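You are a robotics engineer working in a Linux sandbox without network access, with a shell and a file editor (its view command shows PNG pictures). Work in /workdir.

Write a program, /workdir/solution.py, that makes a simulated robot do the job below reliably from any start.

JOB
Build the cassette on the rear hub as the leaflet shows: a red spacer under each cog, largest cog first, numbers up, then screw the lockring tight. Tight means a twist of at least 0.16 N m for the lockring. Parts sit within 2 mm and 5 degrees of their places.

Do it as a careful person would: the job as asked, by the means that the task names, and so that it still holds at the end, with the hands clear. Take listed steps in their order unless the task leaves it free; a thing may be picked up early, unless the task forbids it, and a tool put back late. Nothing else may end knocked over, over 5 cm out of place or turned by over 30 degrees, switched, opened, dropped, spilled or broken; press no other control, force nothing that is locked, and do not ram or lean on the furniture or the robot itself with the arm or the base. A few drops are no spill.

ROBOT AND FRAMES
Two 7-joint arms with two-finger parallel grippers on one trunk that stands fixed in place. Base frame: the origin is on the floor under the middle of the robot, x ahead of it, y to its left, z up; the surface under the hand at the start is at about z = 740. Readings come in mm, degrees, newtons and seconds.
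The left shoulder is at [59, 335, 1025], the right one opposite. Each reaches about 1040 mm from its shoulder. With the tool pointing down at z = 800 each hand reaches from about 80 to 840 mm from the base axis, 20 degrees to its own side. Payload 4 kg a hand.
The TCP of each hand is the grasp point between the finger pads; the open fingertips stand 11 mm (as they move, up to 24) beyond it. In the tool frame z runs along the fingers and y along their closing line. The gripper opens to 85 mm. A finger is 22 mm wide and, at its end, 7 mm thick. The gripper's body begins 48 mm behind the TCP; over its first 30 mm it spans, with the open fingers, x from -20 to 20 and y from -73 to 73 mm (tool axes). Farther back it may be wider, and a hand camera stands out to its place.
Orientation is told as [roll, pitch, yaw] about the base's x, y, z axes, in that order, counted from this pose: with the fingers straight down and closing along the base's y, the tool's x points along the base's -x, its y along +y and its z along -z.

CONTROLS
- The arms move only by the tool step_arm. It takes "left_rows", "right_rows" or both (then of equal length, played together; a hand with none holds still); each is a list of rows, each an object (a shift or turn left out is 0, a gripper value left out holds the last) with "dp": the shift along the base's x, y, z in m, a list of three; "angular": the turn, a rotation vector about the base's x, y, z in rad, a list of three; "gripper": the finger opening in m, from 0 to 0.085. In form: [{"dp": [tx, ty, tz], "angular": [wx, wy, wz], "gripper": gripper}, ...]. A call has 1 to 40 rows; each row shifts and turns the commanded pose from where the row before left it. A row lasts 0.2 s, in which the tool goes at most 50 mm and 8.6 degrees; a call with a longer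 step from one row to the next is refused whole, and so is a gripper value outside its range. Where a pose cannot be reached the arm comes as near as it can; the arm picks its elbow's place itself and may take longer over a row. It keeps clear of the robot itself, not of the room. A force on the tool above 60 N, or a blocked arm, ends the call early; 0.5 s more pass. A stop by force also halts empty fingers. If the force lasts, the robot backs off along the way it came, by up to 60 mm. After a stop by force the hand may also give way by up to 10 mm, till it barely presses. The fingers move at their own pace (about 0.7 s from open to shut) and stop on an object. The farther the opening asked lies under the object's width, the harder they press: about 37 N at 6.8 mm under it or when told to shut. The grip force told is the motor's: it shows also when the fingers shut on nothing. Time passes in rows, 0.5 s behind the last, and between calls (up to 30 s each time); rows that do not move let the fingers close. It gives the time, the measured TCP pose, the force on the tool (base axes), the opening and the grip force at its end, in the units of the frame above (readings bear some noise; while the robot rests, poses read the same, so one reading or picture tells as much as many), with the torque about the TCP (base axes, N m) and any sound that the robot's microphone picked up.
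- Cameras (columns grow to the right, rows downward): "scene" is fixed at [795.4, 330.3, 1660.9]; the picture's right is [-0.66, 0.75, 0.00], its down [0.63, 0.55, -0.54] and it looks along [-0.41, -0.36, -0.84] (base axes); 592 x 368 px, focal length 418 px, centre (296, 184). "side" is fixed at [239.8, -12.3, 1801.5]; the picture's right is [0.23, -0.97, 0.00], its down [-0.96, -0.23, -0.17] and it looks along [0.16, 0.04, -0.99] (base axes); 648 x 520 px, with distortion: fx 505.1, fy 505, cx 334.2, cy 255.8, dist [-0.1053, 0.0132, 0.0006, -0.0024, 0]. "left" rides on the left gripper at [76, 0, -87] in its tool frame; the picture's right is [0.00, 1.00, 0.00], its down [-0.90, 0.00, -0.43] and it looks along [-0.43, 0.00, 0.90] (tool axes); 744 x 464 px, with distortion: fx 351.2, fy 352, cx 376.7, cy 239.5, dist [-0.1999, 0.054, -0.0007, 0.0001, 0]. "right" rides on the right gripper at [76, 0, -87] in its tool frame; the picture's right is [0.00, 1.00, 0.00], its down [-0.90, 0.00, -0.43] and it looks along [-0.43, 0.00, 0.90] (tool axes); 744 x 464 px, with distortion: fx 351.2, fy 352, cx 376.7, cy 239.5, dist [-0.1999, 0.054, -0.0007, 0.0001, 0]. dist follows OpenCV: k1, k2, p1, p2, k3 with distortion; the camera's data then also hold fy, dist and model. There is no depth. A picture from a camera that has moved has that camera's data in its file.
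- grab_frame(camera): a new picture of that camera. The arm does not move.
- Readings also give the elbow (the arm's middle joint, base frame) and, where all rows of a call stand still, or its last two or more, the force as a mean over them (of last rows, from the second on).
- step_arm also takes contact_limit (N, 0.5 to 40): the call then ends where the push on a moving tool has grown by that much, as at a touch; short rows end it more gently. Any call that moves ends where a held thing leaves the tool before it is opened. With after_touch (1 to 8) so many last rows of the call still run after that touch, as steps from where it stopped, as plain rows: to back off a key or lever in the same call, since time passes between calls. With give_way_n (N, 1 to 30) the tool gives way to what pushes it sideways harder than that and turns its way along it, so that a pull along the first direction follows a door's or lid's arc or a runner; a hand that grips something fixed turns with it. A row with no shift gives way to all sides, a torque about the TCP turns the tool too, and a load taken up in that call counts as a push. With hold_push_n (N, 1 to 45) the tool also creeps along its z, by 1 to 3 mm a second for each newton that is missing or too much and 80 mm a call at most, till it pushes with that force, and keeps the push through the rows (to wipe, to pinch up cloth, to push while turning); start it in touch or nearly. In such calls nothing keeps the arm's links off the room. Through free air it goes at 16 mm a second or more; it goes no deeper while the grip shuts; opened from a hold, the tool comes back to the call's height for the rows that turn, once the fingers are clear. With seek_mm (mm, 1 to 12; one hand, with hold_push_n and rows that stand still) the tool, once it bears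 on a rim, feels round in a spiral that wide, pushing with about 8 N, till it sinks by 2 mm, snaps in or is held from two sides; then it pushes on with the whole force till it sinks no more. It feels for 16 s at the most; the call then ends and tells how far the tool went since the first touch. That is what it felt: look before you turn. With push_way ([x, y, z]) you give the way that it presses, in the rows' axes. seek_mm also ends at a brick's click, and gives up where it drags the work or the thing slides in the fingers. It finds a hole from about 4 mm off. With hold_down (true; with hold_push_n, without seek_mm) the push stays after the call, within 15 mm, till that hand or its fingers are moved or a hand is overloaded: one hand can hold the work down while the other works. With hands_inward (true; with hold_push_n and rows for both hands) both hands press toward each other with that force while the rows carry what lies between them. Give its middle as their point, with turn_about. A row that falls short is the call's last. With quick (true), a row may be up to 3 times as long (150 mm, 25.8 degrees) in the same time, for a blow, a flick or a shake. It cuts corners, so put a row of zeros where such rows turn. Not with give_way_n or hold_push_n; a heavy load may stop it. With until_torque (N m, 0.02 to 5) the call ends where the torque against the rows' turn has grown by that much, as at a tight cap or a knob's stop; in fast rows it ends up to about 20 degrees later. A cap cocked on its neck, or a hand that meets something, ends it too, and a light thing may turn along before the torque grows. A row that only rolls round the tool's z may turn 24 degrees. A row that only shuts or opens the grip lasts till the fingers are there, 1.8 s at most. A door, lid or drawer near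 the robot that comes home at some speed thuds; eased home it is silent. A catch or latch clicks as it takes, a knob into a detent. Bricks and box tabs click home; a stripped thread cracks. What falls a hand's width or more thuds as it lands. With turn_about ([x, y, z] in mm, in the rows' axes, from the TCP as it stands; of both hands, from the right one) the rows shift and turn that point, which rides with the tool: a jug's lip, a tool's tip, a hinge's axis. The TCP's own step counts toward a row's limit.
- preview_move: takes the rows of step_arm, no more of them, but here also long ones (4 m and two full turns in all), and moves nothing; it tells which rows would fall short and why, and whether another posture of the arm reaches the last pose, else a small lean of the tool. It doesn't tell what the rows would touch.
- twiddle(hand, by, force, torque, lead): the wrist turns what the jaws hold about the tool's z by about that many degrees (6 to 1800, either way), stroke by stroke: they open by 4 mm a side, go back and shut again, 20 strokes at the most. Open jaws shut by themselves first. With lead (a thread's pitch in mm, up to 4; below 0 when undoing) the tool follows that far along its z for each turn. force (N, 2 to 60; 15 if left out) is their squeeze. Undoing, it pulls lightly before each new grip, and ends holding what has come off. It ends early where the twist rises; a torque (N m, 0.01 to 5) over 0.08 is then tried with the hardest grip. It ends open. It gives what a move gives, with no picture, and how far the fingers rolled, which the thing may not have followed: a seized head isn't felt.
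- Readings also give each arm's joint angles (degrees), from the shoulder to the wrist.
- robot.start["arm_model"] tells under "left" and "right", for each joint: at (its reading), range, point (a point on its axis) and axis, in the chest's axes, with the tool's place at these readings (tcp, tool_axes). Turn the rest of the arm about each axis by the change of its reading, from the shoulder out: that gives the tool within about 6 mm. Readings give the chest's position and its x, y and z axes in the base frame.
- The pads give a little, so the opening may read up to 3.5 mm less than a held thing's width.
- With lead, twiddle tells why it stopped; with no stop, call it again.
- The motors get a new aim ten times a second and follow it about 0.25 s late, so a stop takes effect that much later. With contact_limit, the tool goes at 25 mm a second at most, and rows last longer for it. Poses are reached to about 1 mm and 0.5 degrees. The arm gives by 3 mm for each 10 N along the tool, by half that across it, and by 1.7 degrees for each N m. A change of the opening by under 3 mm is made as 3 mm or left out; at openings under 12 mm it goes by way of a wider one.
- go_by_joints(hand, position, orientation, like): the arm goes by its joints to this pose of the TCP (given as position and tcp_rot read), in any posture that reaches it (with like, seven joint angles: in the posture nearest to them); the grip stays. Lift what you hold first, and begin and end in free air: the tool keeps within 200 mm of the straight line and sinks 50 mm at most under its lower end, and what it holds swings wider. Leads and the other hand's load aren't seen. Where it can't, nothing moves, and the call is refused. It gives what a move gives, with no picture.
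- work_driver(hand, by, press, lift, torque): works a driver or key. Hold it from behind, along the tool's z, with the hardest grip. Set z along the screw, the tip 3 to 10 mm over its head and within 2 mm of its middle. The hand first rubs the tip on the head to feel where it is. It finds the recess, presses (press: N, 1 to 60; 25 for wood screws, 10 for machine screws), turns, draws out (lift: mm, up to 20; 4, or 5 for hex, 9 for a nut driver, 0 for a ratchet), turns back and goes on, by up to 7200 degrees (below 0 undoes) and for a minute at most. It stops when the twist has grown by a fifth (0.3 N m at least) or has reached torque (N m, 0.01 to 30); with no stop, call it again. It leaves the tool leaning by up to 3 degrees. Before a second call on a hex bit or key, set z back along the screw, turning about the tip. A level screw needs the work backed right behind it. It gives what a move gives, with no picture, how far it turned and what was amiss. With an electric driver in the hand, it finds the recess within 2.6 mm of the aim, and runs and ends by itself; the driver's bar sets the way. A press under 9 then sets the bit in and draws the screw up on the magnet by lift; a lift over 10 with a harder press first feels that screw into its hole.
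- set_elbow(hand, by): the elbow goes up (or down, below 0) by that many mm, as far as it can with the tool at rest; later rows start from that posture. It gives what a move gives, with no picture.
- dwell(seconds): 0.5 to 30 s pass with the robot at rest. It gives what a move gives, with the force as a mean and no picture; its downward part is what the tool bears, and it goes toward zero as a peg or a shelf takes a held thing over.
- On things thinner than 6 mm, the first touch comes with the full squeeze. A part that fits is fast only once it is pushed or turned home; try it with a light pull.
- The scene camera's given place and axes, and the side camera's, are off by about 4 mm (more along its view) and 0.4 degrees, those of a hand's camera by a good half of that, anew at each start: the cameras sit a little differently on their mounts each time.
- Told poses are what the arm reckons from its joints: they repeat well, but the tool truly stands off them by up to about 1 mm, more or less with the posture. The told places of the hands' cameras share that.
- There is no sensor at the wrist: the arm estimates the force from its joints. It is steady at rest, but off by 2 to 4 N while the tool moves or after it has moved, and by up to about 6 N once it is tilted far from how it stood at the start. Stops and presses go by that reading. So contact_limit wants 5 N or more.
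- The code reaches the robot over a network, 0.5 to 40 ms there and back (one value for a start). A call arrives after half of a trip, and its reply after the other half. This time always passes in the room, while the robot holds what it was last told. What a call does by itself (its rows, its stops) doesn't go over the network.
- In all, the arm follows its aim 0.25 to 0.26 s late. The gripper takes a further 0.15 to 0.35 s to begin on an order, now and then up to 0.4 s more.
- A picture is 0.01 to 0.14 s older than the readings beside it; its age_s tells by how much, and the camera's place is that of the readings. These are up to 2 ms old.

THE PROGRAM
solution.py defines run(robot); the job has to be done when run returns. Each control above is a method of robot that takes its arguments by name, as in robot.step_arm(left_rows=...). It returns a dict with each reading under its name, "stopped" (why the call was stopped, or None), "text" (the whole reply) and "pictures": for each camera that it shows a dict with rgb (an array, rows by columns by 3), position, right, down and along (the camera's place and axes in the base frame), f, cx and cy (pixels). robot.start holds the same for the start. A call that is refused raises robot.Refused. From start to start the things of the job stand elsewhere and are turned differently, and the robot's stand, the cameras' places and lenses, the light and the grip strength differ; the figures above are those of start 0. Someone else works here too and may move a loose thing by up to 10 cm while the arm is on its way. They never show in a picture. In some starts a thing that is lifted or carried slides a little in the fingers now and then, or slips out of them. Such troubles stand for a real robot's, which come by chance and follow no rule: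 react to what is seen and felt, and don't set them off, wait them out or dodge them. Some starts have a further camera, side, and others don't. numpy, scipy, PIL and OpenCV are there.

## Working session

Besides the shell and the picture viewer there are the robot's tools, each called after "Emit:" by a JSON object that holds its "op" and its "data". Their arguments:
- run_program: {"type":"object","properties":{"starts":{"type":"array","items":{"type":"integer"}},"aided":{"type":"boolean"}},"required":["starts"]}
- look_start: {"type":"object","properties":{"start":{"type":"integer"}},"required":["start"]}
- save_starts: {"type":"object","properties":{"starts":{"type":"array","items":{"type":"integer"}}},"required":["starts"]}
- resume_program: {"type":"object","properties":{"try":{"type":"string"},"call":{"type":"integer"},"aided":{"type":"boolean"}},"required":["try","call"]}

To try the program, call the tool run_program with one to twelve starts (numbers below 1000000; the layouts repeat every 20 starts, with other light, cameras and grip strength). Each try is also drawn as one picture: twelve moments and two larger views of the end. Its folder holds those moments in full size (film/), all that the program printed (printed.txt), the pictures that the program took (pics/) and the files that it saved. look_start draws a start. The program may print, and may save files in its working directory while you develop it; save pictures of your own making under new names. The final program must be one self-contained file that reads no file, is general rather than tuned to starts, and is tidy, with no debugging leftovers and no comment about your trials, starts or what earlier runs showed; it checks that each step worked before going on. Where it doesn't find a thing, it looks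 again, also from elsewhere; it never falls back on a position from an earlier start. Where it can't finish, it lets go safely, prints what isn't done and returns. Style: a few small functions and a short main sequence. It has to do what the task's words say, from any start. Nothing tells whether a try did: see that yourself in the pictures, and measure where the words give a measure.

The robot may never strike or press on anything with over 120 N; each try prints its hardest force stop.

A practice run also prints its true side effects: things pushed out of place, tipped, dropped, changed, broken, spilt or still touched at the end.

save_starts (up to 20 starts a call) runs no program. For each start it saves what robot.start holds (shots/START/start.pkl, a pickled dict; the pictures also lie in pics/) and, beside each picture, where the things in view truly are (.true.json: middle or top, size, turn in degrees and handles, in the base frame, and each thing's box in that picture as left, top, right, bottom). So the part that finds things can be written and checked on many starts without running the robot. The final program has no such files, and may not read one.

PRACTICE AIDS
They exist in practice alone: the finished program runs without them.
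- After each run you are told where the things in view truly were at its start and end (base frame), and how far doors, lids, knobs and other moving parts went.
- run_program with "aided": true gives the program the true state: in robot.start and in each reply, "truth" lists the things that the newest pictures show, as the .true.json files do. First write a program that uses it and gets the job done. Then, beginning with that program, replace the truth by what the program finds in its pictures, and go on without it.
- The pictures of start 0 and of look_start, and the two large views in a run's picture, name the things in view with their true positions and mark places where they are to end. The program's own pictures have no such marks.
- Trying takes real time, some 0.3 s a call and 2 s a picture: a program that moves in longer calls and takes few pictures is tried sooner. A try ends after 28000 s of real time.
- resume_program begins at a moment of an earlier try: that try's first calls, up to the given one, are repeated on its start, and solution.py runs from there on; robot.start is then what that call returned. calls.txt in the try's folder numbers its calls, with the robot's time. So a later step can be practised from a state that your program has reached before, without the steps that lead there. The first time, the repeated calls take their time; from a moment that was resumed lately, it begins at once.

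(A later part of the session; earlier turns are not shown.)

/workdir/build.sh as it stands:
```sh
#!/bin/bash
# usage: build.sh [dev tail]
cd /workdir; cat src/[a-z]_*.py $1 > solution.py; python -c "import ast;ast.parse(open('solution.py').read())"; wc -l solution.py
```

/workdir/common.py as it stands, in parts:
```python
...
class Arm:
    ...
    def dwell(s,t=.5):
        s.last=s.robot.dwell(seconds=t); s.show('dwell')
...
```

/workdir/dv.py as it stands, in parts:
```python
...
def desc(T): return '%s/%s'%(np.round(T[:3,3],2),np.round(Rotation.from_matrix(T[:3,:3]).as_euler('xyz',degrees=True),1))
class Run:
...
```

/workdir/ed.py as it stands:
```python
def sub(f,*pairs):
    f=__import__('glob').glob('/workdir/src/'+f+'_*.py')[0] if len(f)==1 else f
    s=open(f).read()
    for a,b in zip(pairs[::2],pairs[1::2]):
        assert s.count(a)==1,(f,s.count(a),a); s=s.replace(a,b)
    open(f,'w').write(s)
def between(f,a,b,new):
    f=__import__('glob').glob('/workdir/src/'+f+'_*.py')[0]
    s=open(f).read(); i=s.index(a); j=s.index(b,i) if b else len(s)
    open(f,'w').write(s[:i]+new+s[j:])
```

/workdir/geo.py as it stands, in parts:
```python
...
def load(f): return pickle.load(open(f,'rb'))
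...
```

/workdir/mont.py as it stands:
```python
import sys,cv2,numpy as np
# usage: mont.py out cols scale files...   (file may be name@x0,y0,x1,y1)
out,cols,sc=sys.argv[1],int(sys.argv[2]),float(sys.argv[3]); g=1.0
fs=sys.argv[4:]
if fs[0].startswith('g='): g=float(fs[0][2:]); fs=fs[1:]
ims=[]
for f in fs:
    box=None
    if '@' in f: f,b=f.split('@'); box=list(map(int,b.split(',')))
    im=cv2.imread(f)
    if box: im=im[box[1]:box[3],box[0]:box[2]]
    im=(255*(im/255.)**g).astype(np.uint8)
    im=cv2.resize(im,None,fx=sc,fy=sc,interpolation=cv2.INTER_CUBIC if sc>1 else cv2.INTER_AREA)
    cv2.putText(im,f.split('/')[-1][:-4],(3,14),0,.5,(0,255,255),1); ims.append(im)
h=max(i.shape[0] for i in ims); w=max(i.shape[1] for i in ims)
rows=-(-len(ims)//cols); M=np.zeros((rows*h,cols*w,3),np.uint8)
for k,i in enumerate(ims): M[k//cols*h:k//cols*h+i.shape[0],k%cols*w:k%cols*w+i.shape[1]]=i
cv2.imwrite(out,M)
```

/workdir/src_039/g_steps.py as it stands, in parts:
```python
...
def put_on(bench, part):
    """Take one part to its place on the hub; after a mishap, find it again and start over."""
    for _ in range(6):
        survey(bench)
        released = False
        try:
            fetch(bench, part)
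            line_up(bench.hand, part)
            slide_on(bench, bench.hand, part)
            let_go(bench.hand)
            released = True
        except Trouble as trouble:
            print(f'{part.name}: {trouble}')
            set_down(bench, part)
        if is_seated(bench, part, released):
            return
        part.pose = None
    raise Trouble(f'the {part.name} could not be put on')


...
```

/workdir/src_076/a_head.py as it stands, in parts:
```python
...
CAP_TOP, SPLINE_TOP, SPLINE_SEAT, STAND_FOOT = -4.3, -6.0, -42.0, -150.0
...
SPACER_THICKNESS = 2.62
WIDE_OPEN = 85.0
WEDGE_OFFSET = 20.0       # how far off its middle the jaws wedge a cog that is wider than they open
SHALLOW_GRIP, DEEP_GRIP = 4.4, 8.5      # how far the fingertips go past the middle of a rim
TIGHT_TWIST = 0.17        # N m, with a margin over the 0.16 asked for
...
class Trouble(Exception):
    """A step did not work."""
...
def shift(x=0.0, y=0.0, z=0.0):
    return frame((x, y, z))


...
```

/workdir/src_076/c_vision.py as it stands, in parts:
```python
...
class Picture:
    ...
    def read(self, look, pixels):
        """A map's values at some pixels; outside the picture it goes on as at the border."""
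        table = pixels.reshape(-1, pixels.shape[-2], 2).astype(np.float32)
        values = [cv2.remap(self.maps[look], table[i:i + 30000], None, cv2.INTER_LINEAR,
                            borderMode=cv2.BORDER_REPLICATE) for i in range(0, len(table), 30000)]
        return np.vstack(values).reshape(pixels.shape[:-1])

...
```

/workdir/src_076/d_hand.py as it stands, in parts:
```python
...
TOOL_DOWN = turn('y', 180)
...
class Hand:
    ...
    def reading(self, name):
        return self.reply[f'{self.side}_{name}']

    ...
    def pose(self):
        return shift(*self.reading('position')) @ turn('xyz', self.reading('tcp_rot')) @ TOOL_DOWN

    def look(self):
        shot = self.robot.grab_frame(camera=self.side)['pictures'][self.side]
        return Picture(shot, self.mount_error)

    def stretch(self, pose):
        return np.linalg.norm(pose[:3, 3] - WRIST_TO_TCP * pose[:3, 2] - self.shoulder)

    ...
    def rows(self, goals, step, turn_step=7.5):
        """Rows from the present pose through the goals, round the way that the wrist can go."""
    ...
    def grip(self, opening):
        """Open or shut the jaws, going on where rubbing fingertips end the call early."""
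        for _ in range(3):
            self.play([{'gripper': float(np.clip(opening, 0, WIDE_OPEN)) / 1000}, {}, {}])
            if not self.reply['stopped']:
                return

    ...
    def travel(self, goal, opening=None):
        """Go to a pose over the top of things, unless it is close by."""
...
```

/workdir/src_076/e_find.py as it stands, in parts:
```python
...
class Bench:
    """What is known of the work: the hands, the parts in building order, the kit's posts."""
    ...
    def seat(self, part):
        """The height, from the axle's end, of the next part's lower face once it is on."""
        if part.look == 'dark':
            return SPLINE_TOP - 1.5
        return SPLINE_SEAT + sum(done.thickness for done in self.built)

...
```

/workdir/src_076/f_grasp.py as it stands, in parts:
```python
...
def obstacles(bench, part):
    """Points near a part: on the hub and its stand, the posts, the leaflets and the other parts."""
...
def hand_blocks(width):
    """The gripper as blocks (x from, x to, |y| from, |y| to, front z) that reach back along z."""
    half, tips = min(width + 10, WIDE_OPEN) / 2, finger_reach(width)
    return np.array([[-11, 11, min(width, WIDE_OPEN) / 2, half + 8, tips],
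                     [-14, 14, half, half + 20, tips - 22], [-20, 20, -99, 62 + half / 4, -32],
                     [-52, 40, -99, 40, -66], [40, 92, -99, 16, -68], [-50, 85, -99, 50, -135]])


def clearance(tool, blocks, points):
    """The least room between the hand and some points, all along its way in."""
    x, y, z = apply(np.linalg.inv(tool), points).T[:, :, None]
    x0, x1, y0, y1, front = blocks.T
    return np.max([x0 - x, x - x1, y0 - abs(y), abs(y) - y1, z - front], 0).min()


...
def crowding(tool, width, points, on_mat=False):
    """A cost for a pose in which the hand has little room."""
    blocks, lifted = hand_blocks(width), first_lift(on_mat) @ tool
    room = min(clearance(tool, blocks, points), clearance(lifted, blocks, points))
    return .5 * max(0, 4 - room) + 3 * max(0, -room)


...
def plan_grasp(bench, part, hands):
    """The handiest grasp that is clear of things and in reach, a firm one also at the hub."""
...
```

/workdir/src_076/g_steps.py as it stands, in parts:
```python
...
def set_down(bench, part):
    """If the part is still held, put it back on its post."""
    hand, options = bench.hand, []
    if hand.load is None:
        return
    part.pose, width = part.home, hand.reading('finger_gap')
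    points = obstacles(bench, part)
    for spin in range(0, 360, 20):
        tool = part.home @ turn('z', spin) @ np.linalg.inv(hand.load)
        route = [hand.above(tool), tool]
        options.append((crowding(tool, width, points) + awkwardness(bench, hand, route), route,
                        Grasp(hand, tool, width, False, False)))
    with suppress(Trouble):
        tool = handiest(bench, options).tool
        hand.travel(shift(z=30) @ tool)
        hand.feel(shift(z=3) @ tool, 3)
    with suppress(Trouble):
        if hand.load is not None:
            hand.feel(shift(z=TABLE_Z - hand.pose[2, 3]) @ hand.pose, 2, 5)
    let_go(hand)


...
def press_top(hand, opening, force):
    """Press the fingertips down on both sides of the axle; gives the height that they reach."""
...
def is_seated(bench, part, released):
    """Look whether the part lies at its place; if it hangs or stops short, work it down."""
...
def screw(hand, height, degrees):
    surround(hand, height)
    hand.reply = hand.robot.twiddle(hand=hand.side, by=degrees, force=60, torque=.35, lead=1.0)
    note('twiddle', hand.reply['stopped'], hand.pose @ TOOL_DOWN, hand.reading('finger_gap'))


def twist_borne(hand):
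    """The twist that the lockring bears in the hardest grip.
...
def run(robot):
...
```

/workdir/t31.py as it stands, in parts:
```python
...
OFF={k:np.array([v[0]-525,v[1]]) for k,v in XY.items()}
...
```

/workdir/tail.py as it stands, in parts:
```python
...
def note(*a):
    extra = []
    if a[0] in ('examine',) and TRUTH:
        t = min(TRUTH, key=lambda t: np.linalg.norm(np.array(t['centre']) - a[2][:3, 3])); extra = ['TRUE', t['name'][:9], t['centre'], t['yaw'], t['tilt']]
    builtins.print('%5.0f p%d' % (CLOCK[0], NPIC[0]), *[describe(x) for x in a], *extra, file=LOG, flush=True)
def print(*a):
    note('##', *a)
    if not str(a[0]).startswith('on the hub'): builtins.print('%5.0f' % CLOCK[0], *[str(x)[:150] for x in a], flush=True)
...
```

```bash
cd /workdir; for d in runs/06[0148]* runs/07[456]*; do s=${d##*start}; f=$d/printed.txt; n=$(grep -v -E "cassette is built|^sim " $f | sed 's/^ *[0-9]* //' | cut -c1-60 | tr '\n' ';'); [ -n "$n" ] && echo "$((s%20)) ${d#runs/} $n"; done | sort -n
```

```text
0 074_start3000 lockring: it slipped out of the fingers;
3 075_start4063 lockring: it slipped out of the fingers;
6 074_start3126 21T cog: it slipped out of the fingers;
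7 076_start4147 spacer 3: the grasp missed;
8 064_start1688 19T cog: it slipped out of the fingers;
8 074_start3168 16T cog: it slipped out of the fingers;
8 076_start4168 12T cog: the controller broke the call off; the robot may ha;
9 064_start1709 Not done, as the lockring does not come tight: tightening.;
13 075_start3273 Not done, as not found: 16T cog: spacer 1, 21T cog, spacer 2;
13 076_start3273 21T cog: it slipped out of the fingers;
14 076_start4294 lockring: the grasp missed;
16 061_start416 lockring: the grasp missed;
16 068_start2796 19T cog: it slipped out of the fingers;spacer 3: it is not seen in the fingers;lockring: the grasp missed;lockring: the grasp missed;lockring: the grasp missed;
17 068_start2817 21T cog: it is not seen in the fingers;21T cog: the grasp missed;21T cog: the grasp missed;21T cog: the grasp missed;21T cog: the grasp missed;21T cog: the grasp missed;21T cog: the grasp missed;21T cog: the grasp missed;21T cog: it is not where it was seen;21T cog: the grasp missed;21T cog: the grasp missed;21T cog: the grasp missed;Not done, as the 21T cog could not be put on: 21T cog, space;
19 068_start2859 spacer 8: it slipped out of the fingers;
```

```bash
cd /workdir; for r in 076_start4294 068_start2796 061_start416 074_start3021; do echo == $r; grep -A40 "on the hub: 12T" runs/$r/log.txt | grep -E "plan|examine|picked|##|found" | head -16 | cut -c1-130; done; python - <<'E'
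exec(open('dv.py').read())
R=Run('076_start4294'); print(R.files[85],R.files[86],R.files[91],R.files[92])
import subprocess; subprocess.run(['python','mont.py','v/a.png','2','0.9','g=0.7',R.files[85],R.files[86],R.files[91],R.files[92]])
E
```

```text
== 076_start4294
  654 p85 ## on the hub: 12T cog
  660 p85 plan left [567.1, -3.6, 772.1]/[7.9, 8.2, 41.3] width 39.7 firm True cost 23.78
  665 p87 examine lockring [560.8, -3.3, 753.1]/[0.0, -0.0, 0.9] 0.86 [0.8461978435516357, 0.845633327960968]
  665 p87 plan left [563.8, -3.2, 768.1]/[-0.0, -10.0, -179.1] width 39.7 firm True cost 9.83
  676 p87 picked [565.7, -3.3, 773.8]/[-0.2, -9.8, -179.5] 46.7 [0.8, -0.7, 0.8]
  678 p87 ## lockring: the grasp missed
  697 p91 found lockring [541.4, 22.4, 755.6]/[1.4, -1.4, -0.5] 0.88
  697 p91 plan left [546.0, 30.5, 771.1]/[-0.5, 28.1, 59.3] width 39.7 firm True cost 16.76
  703 p93 examine lockring [542.7, 21.7, 752.7]/[-0.0, 0.0, 0.1] 0.75 [0.7005594968795776, 0.7970321178436279]
  703 p93 plan left [547.6, 25.8, 769.0]/[-0.0, -20.0, -139.9] width 39.7 firm True cost 15.1
  718 p93 picked [548.8, 25.1, 768.8]/[0.1, -19.8, -139.8] 40.0 [1.6, -1.4, 1.6]
  745 p96 ## on the hub: lockring
 1001 p96 ## The cassette is built and the lockring is tight.
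== 068_start2796
  880 p113 ## on the hub: 12T cog
  883 p113 plan left [663.8, 1.3, 771.2]/[0.9, -10.0, -159.9] width 39.7 firm True cost 23.74
  891 p115 examine lockring [662.0, -0.0, 754.9]/[-0.0, -0.0, 0.2] 0.89 [0.8994159698486328, 0.8681201934814453]
  891 p115 plan left [663.5, 2.6, 769.9]/[-0.0, 10.0, 60.2] width 39.7 firm True cost 24.66
  903 p115 picked [664.6, 2.8, 774.6]/[-0.1, 9.7, 60.5] 46.4 [-2.4, 1.2, 4.1]
  904 p115 ## lockring: the grasp missed
  920 p119 found lockring [661.2, -0.4, 756.3]/[-0.1, -0.3, 0.0] 0.86
  920 p119 plan left [663.9, 0.6, 771.2]/[0.2, -9.7, -160.0] width 39.7 firm True cost 26.82
  930 p121 examine lockring [661.9, -0.1, 754.7]/[-0.0, -0.0, 0.2] 0.9 [0.9123059511184692, 0.8797563910484314]
  930 p121 plan left [663.4, 2.5, 769.6]/[-0.0, 10.0, 60.2] width 39.7 firm True cost 26.79
  942 p121 picked [663.6, 2.3, 774.6]/[-0.2, 10.2, 60.1] 47.2 [-0.6, 1.4, 1.1]
  943 p121 ## lockring: the grasp missed
  959 p125 found lockring [661.3, -0.4, 755.7]/[-0.8, 0.1, -0.3] 0.86
  962 p125 plan right [663.6, -2.1, 770.7]/[-0.7, 9.6, -40.4] width 39.7 firm True cost 26.14
  967 p127 examine lockring [661.4, 0.3, 756.0]/[0.0, 0.0, -0.1] 0.88 [0.8521344661712646, 0.8981200456619263]
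  967 p127 plan right [662.9, -2.3, 770.9]/[0.0, 10.0, -60.1] width 39.7 firm True cost 27.83
== 061_start416
  723 p86 ## on the hub: 12T cog
  727 p86 plan left [663.4, 1.2, 771.1]/[-0.2, 11.1, 40.1] width 39.7 firm True cost 26.81
  733 p88 examine lockring [662.1, -1.9, 757.5]/[-0.0, 0.0, -0.9] 0.91 [0.9207614064216614, 0.8972945809364319]
  733 p88 plan left [663.6, 0.7, 772.4]/[0.0, 10.0, 59.1] width 39.7 firm True cost 25.07
  743 p88 picked [665.5, 0.7, 779.0]/[-0.4, 9.9, 59.1] 28.8 [-1.2, 2.7, 7.0]
  745 p88 ## lockring: the grasp missed
  762 p92 found lockring [659.1, 0.1, 757.9]/[1.0, -0.5, -0.2] 0.88
  762 p92 plan left [660.7, 9.5, 773.2]/[-0.4, 28.9, 79.6] width 39.7 firm True cost 24.95
  768 p94 examine lockring [661.2, -0.6, 752.3]/[0.0, -0.0, -0.6] 0.85 [0.9663230180740356, 0.7446088790893555]
  768 p94 plan left [664.0, 0.4, 768.2]/[-0.0, -10.0, -160.6] width 39.7 firm True cost 28.26
  783 p94 picked [664.5, 0.0, 768.3]/[0.1, -9.9, -160.4] 39.7 [0.7, 0.9, 1.2]
  808 p96 ## on the hub: lockring
 1110 p96 ## The cassette is built and the lockring is tight.
== 074_start3021
  675 p90 ## on the hub: 12T cog
  678 p90 plan left [660.1, 54.5, 770.0]/[-0.0, -9.9, 180.0] width 39.7 firm True cost 13.16
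  686 p92 examine lockring [658.2, 53.9, 753.6]/[-0.0, 0.0, -0.5] 0.91 [0.9057396650314331, 0.9066689610481262]
  686 p92 plan left [661.2, 53.9, 768.6]/[0.0, -10.0, 179.5] width 39.7 firm True cost 13.42
  692 p92 picked [661.3, 53.8, 768.9]/[-0.3, -9.9, 179.8] 40.0 [0.2, 1.7, 1.3]
  716 p94 ## on the hub: lockring
  982 p94 ## The cassette is built and the lockring is tight.
runs/076_start4294/pics/551_left.png runs/076_start4294/pics/554_left.png runs/076_start4294/pics/576_left.png runs/076_start4294/pics/579_left.png
```

View /workdir/v/a.png

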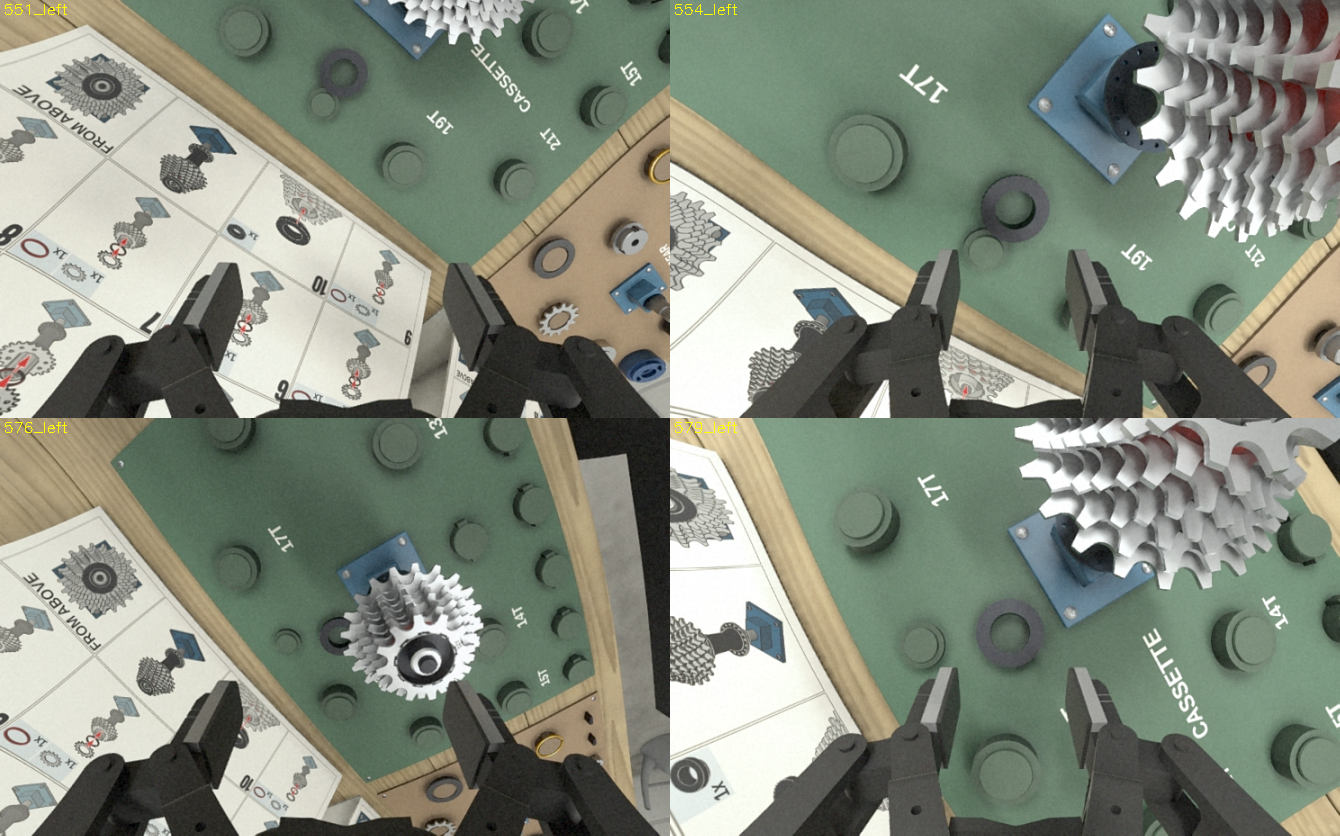

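```bash
cd /workdir; cat > t37.py <<'E'
exec(open('t31.py').read().split('def job')[0])
SP=[np.array([-151,y]) for y in (207,138,69,0,-69,-138,-207)]+[np.array([-83,0])]
class Rb:
    start=pickle.load(open('shots/16/start.pkl','rb'))
def setup(hub,ring):
    b=Bench(Rb())
    for h in b.hands: h.hub=shift(*hub,894.5)
    b.posts=[(shift(*(hub+o),762),22) for o in OFF.values()]+[(shift(*(hub+o),756),17) for o in SP]
    for p in b.loose[:-1]:
        p.pose=b.hub@shift(z=b.seat(p)+p.thickness); b.built.append(p)
    b.loose=b.loose[-1:]; p=b.loose[0]; p.pose=shift(*(hub+ring),754.5); p.home=p.pose.copy()
    return b,p
def handiest(bench,options):
    pts=obstacles(bench,bench.loose[0])
    seen=0
    for c,route,g in sorted(options,key=lambda o:o[0])[:400]:
        room=clearance(g.tool,hand_blocks(g.width),pts)
        if seen<4 or (room>1 and seen<8):
            seen+=1; print('  ',g.hand.side,desc(g.tool@TOOL_DOWN),'cost %.1f room %.1f stretch'%(c,room),[round(g.hand.stretch(r)) for r in route])
for hub,ring in (((575,0),(87,0)),((475,0),(86,-2)),((575,50),(83,4))):
    print(hub,ring); b,p=setup(np.array(hub),np.array(ring)); plan_grasp(b,p,b.hands)
E
python t37.py
```

```text
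(575, 0) (87, 0)
   right [664.8   -1.02 769.42]/[  0. -10. 160.] cost 25.1 room 2.8 stretch [706, 726, 684]
   right [663.49  -2.58 769.42]/[  0.  10. -60.] cost 25.2 room -4.2 stretch [707, 691, 650]
   left [663.49   2.58 769.42]/[ 0. 10. 60.] cost 25.3 room -4.2 stretch [709, 694, 652]
   right [664.29  -1.92 769.42]/[ -0.  10. -40.] cost 27.3 room -4.7 stretch [714, 710, 668]
   left [664.8    1.02 769.42]/[   0.  -10. -160.] cost 27.8 room 2.8 stretch [709, 729, 686]
   right [664.98  -0.   769.42]/[  0. -10. 180.] cost 35.7 room 7.9 stretch [712, 738, 696]
   left [664.98  -0.   769.42]/[  0. -10. 180.] cost 38.4 room 7.9 stretch [715, 741, 698]
   right [664.8    1.02 769.42]/[   0.  -10. -160.] cost 43.2 room 2.8 stretch [710, 744, 702]
(475, 0) (86, -2)
   right [563.98  -2.   769.42]/[  0. -10. 180.] cost 10.0 room 6.9 stretch [708, 649, 617]
   left [563.98  -2.   769.42]/[  0. -10. 180.] cost 10.1 room 6.9 stretch [712, 653, 619]
   right [563.8   -3.02 769.42]/[  0. -10. 160.] cost 11.5 room 2.6 stretch [690, 636, 604]
   left [563.8   -3.02 769.42]/[  0. -10. 160.] cost 11.6 room 2.6 stretch [713, 661, 627]
   right [563.8   -0.98 769.42]/[   0.  -10. -160.] cost 12.7 room 1.2 stretch [708, 656, 625]
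   left [563.8   -0.98 769.42]/[   0.  -10. -160.] cost 12.7 room 1.2 stretch [694, 641, 606]
   right [566.95  -4.17 769.91]/[  0. -20. 160.] cost 16.1 room 4.3 stretch [708, 673, 631]
   left [566.95   0.17 769.91]/[   0.  -20. -160.] cost 16.2 room 5.6 stretch [712, 677, 634]
(575, 50) (83, 4)
   left [660.98  54.   769.42]/[  0. -10. 180.] cost 12.7 room 3.9 stretch [712, 714, 676]
   left [660.8   55.02 769.42]/[   0.  -10. -160.] cost 17.0 room 0.5 stretch [707, 703, 665]
   left [662.85  58.07 769.91]/[-0. 20. 40.] cost 23.4 room -1.9 stretch [711, 716, 670]
   left [662.85  58.07 769.91]/[   0.  -20. -140.] cost 26.9 room -1.9 stretch [711, 716, 670]
   left [663.95  56.17 769.91]/[   0.  -20. -160.] cost 48.4 room 4.6 stretch [712, 745, 699]
   right [662.85  49.93 769.91]/[  0.  20. -40.] cost 53.1 room 1.6 stretch [708, 752, 706]
   right [662.85  49.93 769.91]/[  0. -20. 140.] cost 56.9 room 2.8 stretch [708, 752, 706]
   right [660.98  54.   769.42]/[  0. -10. 180.] cost 59.8 room 3.9 stretch [712, 761, 721]
```

```bash
cd /workdir; grep -n "robot\b" src/*.py | grep -v "^src/a_"; grep -n "+ 7)" src/*.py; sed -n '/^def is_seated/,/^def put_on/p' src/g_steps.py; sed -n '/^def screw/,$p' src/g_steps.py
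```

```text
src/d_hand.py:15:    def __init__(self, robot, side):
src/d_hand.py:16:        self.robot, self.side, self.reply = robot, side, robot.start
src/d_hand.py:18:        self.shoulder = np.add(robot.start['chest position'],
src/d_hand.py:19:                               robot.start['arm_model'][side]['point'][1])
src/d_hand.py:32:        shot = self.robot.grab_frame(camera=self.side)['pictures'][self.side]
src/d_hand.py:91:            self.reply = self.robot.step_arm(**{f'{self.side}_rows': rows[first:first + 40]},
src/d_hand.py:106:        return 'fall short' not in self.robot.preview_move(**{f'{self.side}_rows': rows})['text']
src/d_hand.py:155:        with suppress(self.robot.Refused):
src/d_hand.py:158:                self.reply = self.robot.go_by_joints(
src/e_find.py:6:    def __init__(self, robot):
src/e_find.py:7:        self.robot = robot
src/e_find.py:8:        self.hands = [Hand(robot, 'left'), Hand(robot, 'right')]
src/e_find.py:118:    pictures = [Picture(shot) for shot in bench.robot.start['pictures'].values()]
src/g_steps.py:368:        except (Trouble, bench.robot.Refused) as trouble:
src/g_steps.py:391:    hand.reply = hand.robot.twiddle(hand=hand.side, by=degrees, force=60, torque=.35, lead=1.0)
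src/g_steps.py:423:def run(robot):
src/g_steps.py:424:    bench = Bench(robot)
src/g_steps.py:432:    except (Trouble, robot.Refused) as trouble:
src/g_steps.py:436:        with suppress(Trouble, robot.Refused):
src/g_steps.py:11:    hand.travel(tool @ shift(z=-55), width + 7)
src/g_steps.py:42:    hand.travel(tool @ shift(z=-45), width + 7)
src/g_steps.py:61:        hand.grip(width + 7)
src/g_steps.py:75:    hand.grip(hand.reading('finger_gap') + 7)
def is_seated(bench, part, released):
    """Look whether the part lies at its place; if it hangs or stops short, work it down."""
    for _ in range(6):
        if looks_seated(bench, part):
            return True
        hang = see_hanging(bench, part) if part.teeth else None
        if hang is None:
            break
        if np.hypot(*hang[:2, 3]) > 10.5:      # not round the axle: pressing would tip it off
            return False
        steer(bench.hand, hang)
    if part.pose is None and not released:
        return False
    top = press_top(bench.hand, 28 if part.look == 'dark' else 36.5, 12)
    felt = abs(top - bench.seat(part) - part.thickness) < 1.2
    return looks_seated(bench, part) or (felt and (part.pose is not None or not part.teeth))


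def put_on(bench, part):
def screw(hand, height, degrees):
    surround(hand, height)
    hand.reply = hand.robot.twiddle(hand=hand.side, by=degrees, force=60, torque=.35, lead=1.0)
    note('twiddle', hand.reply['stopped'], hand.pose @ TOOL_DOWN, hand.reading('finger_gap'))


def twist_borne(hand):
    """The twist that the lockring bears in the hardest grip.

    The torque reading drifts, so it is taken with shut and with open fingers alternately.
    """
    surround(hand, .7)
    twists = []
    for opening in (0, 50) * 7:
        hand.grip(opening)
        hand.play([{'angular': [0, 0, -np.radians(1.5)], 'gripper': opening / 1000}] * 3)
        twists.append(hand.reading('ft_torque')[2])
    note('twists', np.median(np.subtract(twists[::2], twists[1::2])), np.mean(twists[::2]) - np.mean(twists[1::2]), np.subtract(twists[::2], twists[1::2]), hand.pose[:3, 3])
    return np.mean(twists[::2]) - np.mean(twists[1::2])


def tighten(bench):
    """Screw the lockring on till it is down and bears the twist, by the mean of two rounds."""
    hand, twists = bench.upright_hand(), [0]
    screw(hand, 4, 1080)
    for _ in range(8):
        screw(hand, 1.3, 400)
        is_down = press_top(hand, 28, 6) < SPLINE_TOP + 7.2
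        twists.append(twist_borne(hand) if is_down else 0)
        if np.mean(twists[-2:]) > TIGHT_TWIST:
            return
    raise Trouble('the lockring does not come tight')


def run(robot):
    bench = Bench(robot)
    try:
        find_hub(bench)
        take_stock(bench)
        while bench.loose:
            put_on(bench, bench.loose[0])
        tighten(bench)
        print('The cassette is built and the lockring is tight.')
    except (Trouble, robot.Refused) as trouble:
        left = [part.name for part in bench.loose] + ['tightening']
        print(f'Stopped ({trouble}). Not done: {", ".join(left)}.')
    for hand in bench.hands:
        with suppress(Trouble, robot.Refused):
            hand.grip(WIDE_OPEN)
            hand.park()
```

```bash
cd /workdir; cat > e.py <<'E'
from ed import *
sub('d',"""            self.reply = self.robot.step_arm(**{f'{self.side}_rows': rows[first:first + 40]},
                                             **options)
""","""            self.command('step_arm', **{f'{self.side}_rows': rows[first:first + 40]}, **options)
""",
"""    def look(self):
""","""    def command(self, control, **arguments):
        \"\"\"Use a control that moves the arm; if it is refused or broken off, read the arm anew.\"\"\"
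        try:
            self.reply = getattr(self.robot, control)(**arguments)
        except self.robot.Refused as refusal:
            self.reply = self.robot.dwell(seconds=.5)
            raise Trouble(refusal) from refusal

    def look(self):
""",
"""        with suppress(self.robot.Refused):
""","""        with suppress(Trouble):
""",
"""                self.reply = self.robot.go_by_joints(
                    hand=self.side, position=self.reading('position'),
                    orientation=self.reading('tcp_rot'),
                    like=[float(angle) for angle in (first, 20, 0, 80, 0, 80, last)])
""","""                self.command('go_by_joints', hand=self.side, position=self.reading('position'),
                             orientation=self.reading('tcp_rot'),
                             like=[float(angle) for angle in (first, 20, 0, 80, 0, 80, last)])
""")
sub('f',"return .5 * max(0, 4 - room) + 3 * max(0, -room)","return .5 * max(0, 4 - room) + 3 * max(0, -room) + min(0, room) ** 2")
sub('g',"hand.travel(tool @ shift(z=-55), width + 7)","hand.travel(tool @ shift(z=-55), width + JAW_ROOM)",
"hand.travel(tool @ shift(z=-45), width + 7)","hand.travel(tool @ shift(z=-45), width + JAW_ROOM)",
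"hand.grip(width + 7)","hand.grip(width + JAW_ROOM)",
"except (Trouble, bench.robot.Refused) as trouble:","except Trouble as trouble:",
"hand.reply = hand.robot.twiddle(hand=hand.side, by=degrees, force=60, torque=.35, lead=1.0)","hand.command('twiddle', hand=hand.side, by=degrees, force=60, torque=.35, lead=1.0)",
"with suppress(Trouble, robot.Refused):","with suppress(Trouble):",
"""        screw(hand, 1.3, 400)
        is_down = press_top(hand, 28, 6) < SPLINE_TOP + 7.2
        twists.append(twist_borne(hand) if is_down else 0)
""","""        with suppress(Trouble):
            screw(hand, 1.3, 400)
            is_down = press_top(hand, 28, 6) < SPLINE_TOP + 7.2
            twists.append(twist_borne(hand) if is_down else 0)
""")
sub('f',"min(width + 10, WIDE_OPEN) / 2","min(width + JAW_ROOM, WIDE_OPEN) / 2")
sub('a',"WIDE_OPEN = 85.0\n","WIDE_OPEN = 85.0\nJAW_ROOM = 10.0           # how much wider than a part the jaws open to take it\n")
E
python e.py; sed -n '/^def put_on/,/^# ------/p' src/g_steps.py
```

```text
def put_on(bench, part):
    """Take one part to its place on the hub; after a mishap, find it again and start over."""
    for _ in range(12):
        survey(bench)
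        released = False
        try:
            fetch(bench, part)
            line_up(bench.hand, part)
            slide_on(bench, part)
            released = True
            let_go(bench.hand)
        except Trouble as trouble:
            print(f'{part.name}: {trouble}')
            set_down(bench, part)
        if is_seated(bench, part, released):
            part.pose = bench.hub @ shift(z=bench.seat(part) + part.thickness)
            bench.loose.remove(part)
            bench.built.append(part)
            note('## on the hub:', part.name)
            return
    raise Trouble(f'the {part.name} could not be put on')


# ---------------------------------------------------------------- tightening
```

```bash
cd /workdir; cat > e.py <<'E'
from ed import *
sub('g',"""        if is_seated(bench, part, released):
            part.pose = bench.hub @ shift(z=bench.seat(part) + part.thickness)
            bench.loose.remove(part)
            bench.built.append(part)
            note('## on the hub:', part.name)
            return
""","""        with suppress(Trouble):
            if is_seated(bench, part, released):
                part.pose = bench.hub @ shift(z=bench.seat(part) + part.thickness)
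                bench.built.append(bench.loose.pop(0))
                note('## on the hub:', part.name)
                return
""",
'''def put_on(bench, part):
    """Take one part to its place on the hub; after a mishap, find it again and start over."""
''','''def put_on_next(bench):
    """Take the next part to its place on the hub; after a mishap, find it again and start over."""
    part = bench.loose[0]
''',"put_on(bench, bench.loose[0])","put_on_next(bench)")
E
python e.py; cat xdrop.py; ls runs | grep -E "^0(6[2-9]|7[0-3])" | tr '\n' ' '
```

```text
import random
_pick, _play = pick, Hand.play
DROP = {'rows': None}; DONE = set()
def pick(bench, part):
    DROP['rows'] = None
    if part.name not in DONE:
        DONE.add(part.name); rnd = random.Random(str(bench.robot.start['left_position']) + part.name + SALT)
        if rnd.random() < (.4 if part.teeth else .0): DROP['rows'] = rnd.randint(4, 26)
    return _pick(bench, part)
def play(self, rows, **options):
    if self.load is not None and DROP['rows'] is not None and not options:
        if len(rows) > DROP['rows']:
            gap = self.reading('finger_gap')
            rows = [dict(r) for r in rows[:DROP['rows'] + 3]]; rows[DROP['rows']]['gripper'] = (min(85, gap + 5) if gap < 85.5 else 30) / 1000
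            DROP['rows'] = None; self.load = None; _play(self, rows + [{}] * 6)
            raise Trouble('DROPPED at %s' % np.round((self.pose - self.hub)[:3, 3]))
        DROP['rows'] -= len(rows)
    return _play(self, rows, **options)
Hand.play = play
SALT = 'a'
def tighten(bench): pass
062_start433 063_start433 064_start1520 064_start1541 064_start1562 064_start1583 064_start1604 064_start1625 064_start1646 064_start1667 064_start1688 064_start1709 064_start1730 064_start1751 065_start1709 066_start1709 067_start1709 068_start2712 068_start2733 068_start2754 068_start2775 068_start2796 068_start2817 068_start2838 068_start2859 068_start2869 068_start2882 068_start2904 068_start2926 069_start2817 070_start300 070_start301 070_start302 070_start303 070_start304 070_start305 070_start306 070_start307 071_start308 071_start309 071_start310 071_start311 072_start308 072_start309 072_start310 072_start311 073_start2754 
```

```bash
cd /workdir; sed -i "s/if rnd.random() < (.4 if part.teeth else .0)/if rnd.random() < (0 if part.too_wide else .4 if part.teeth else .15 if part.look == 'red' else .7)/; s/SALT = 'a'/SALT = 'b'/" xdrop.py; ./build.sh "dev.py xdrop.py"
```

```text
1304 solution.py
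```

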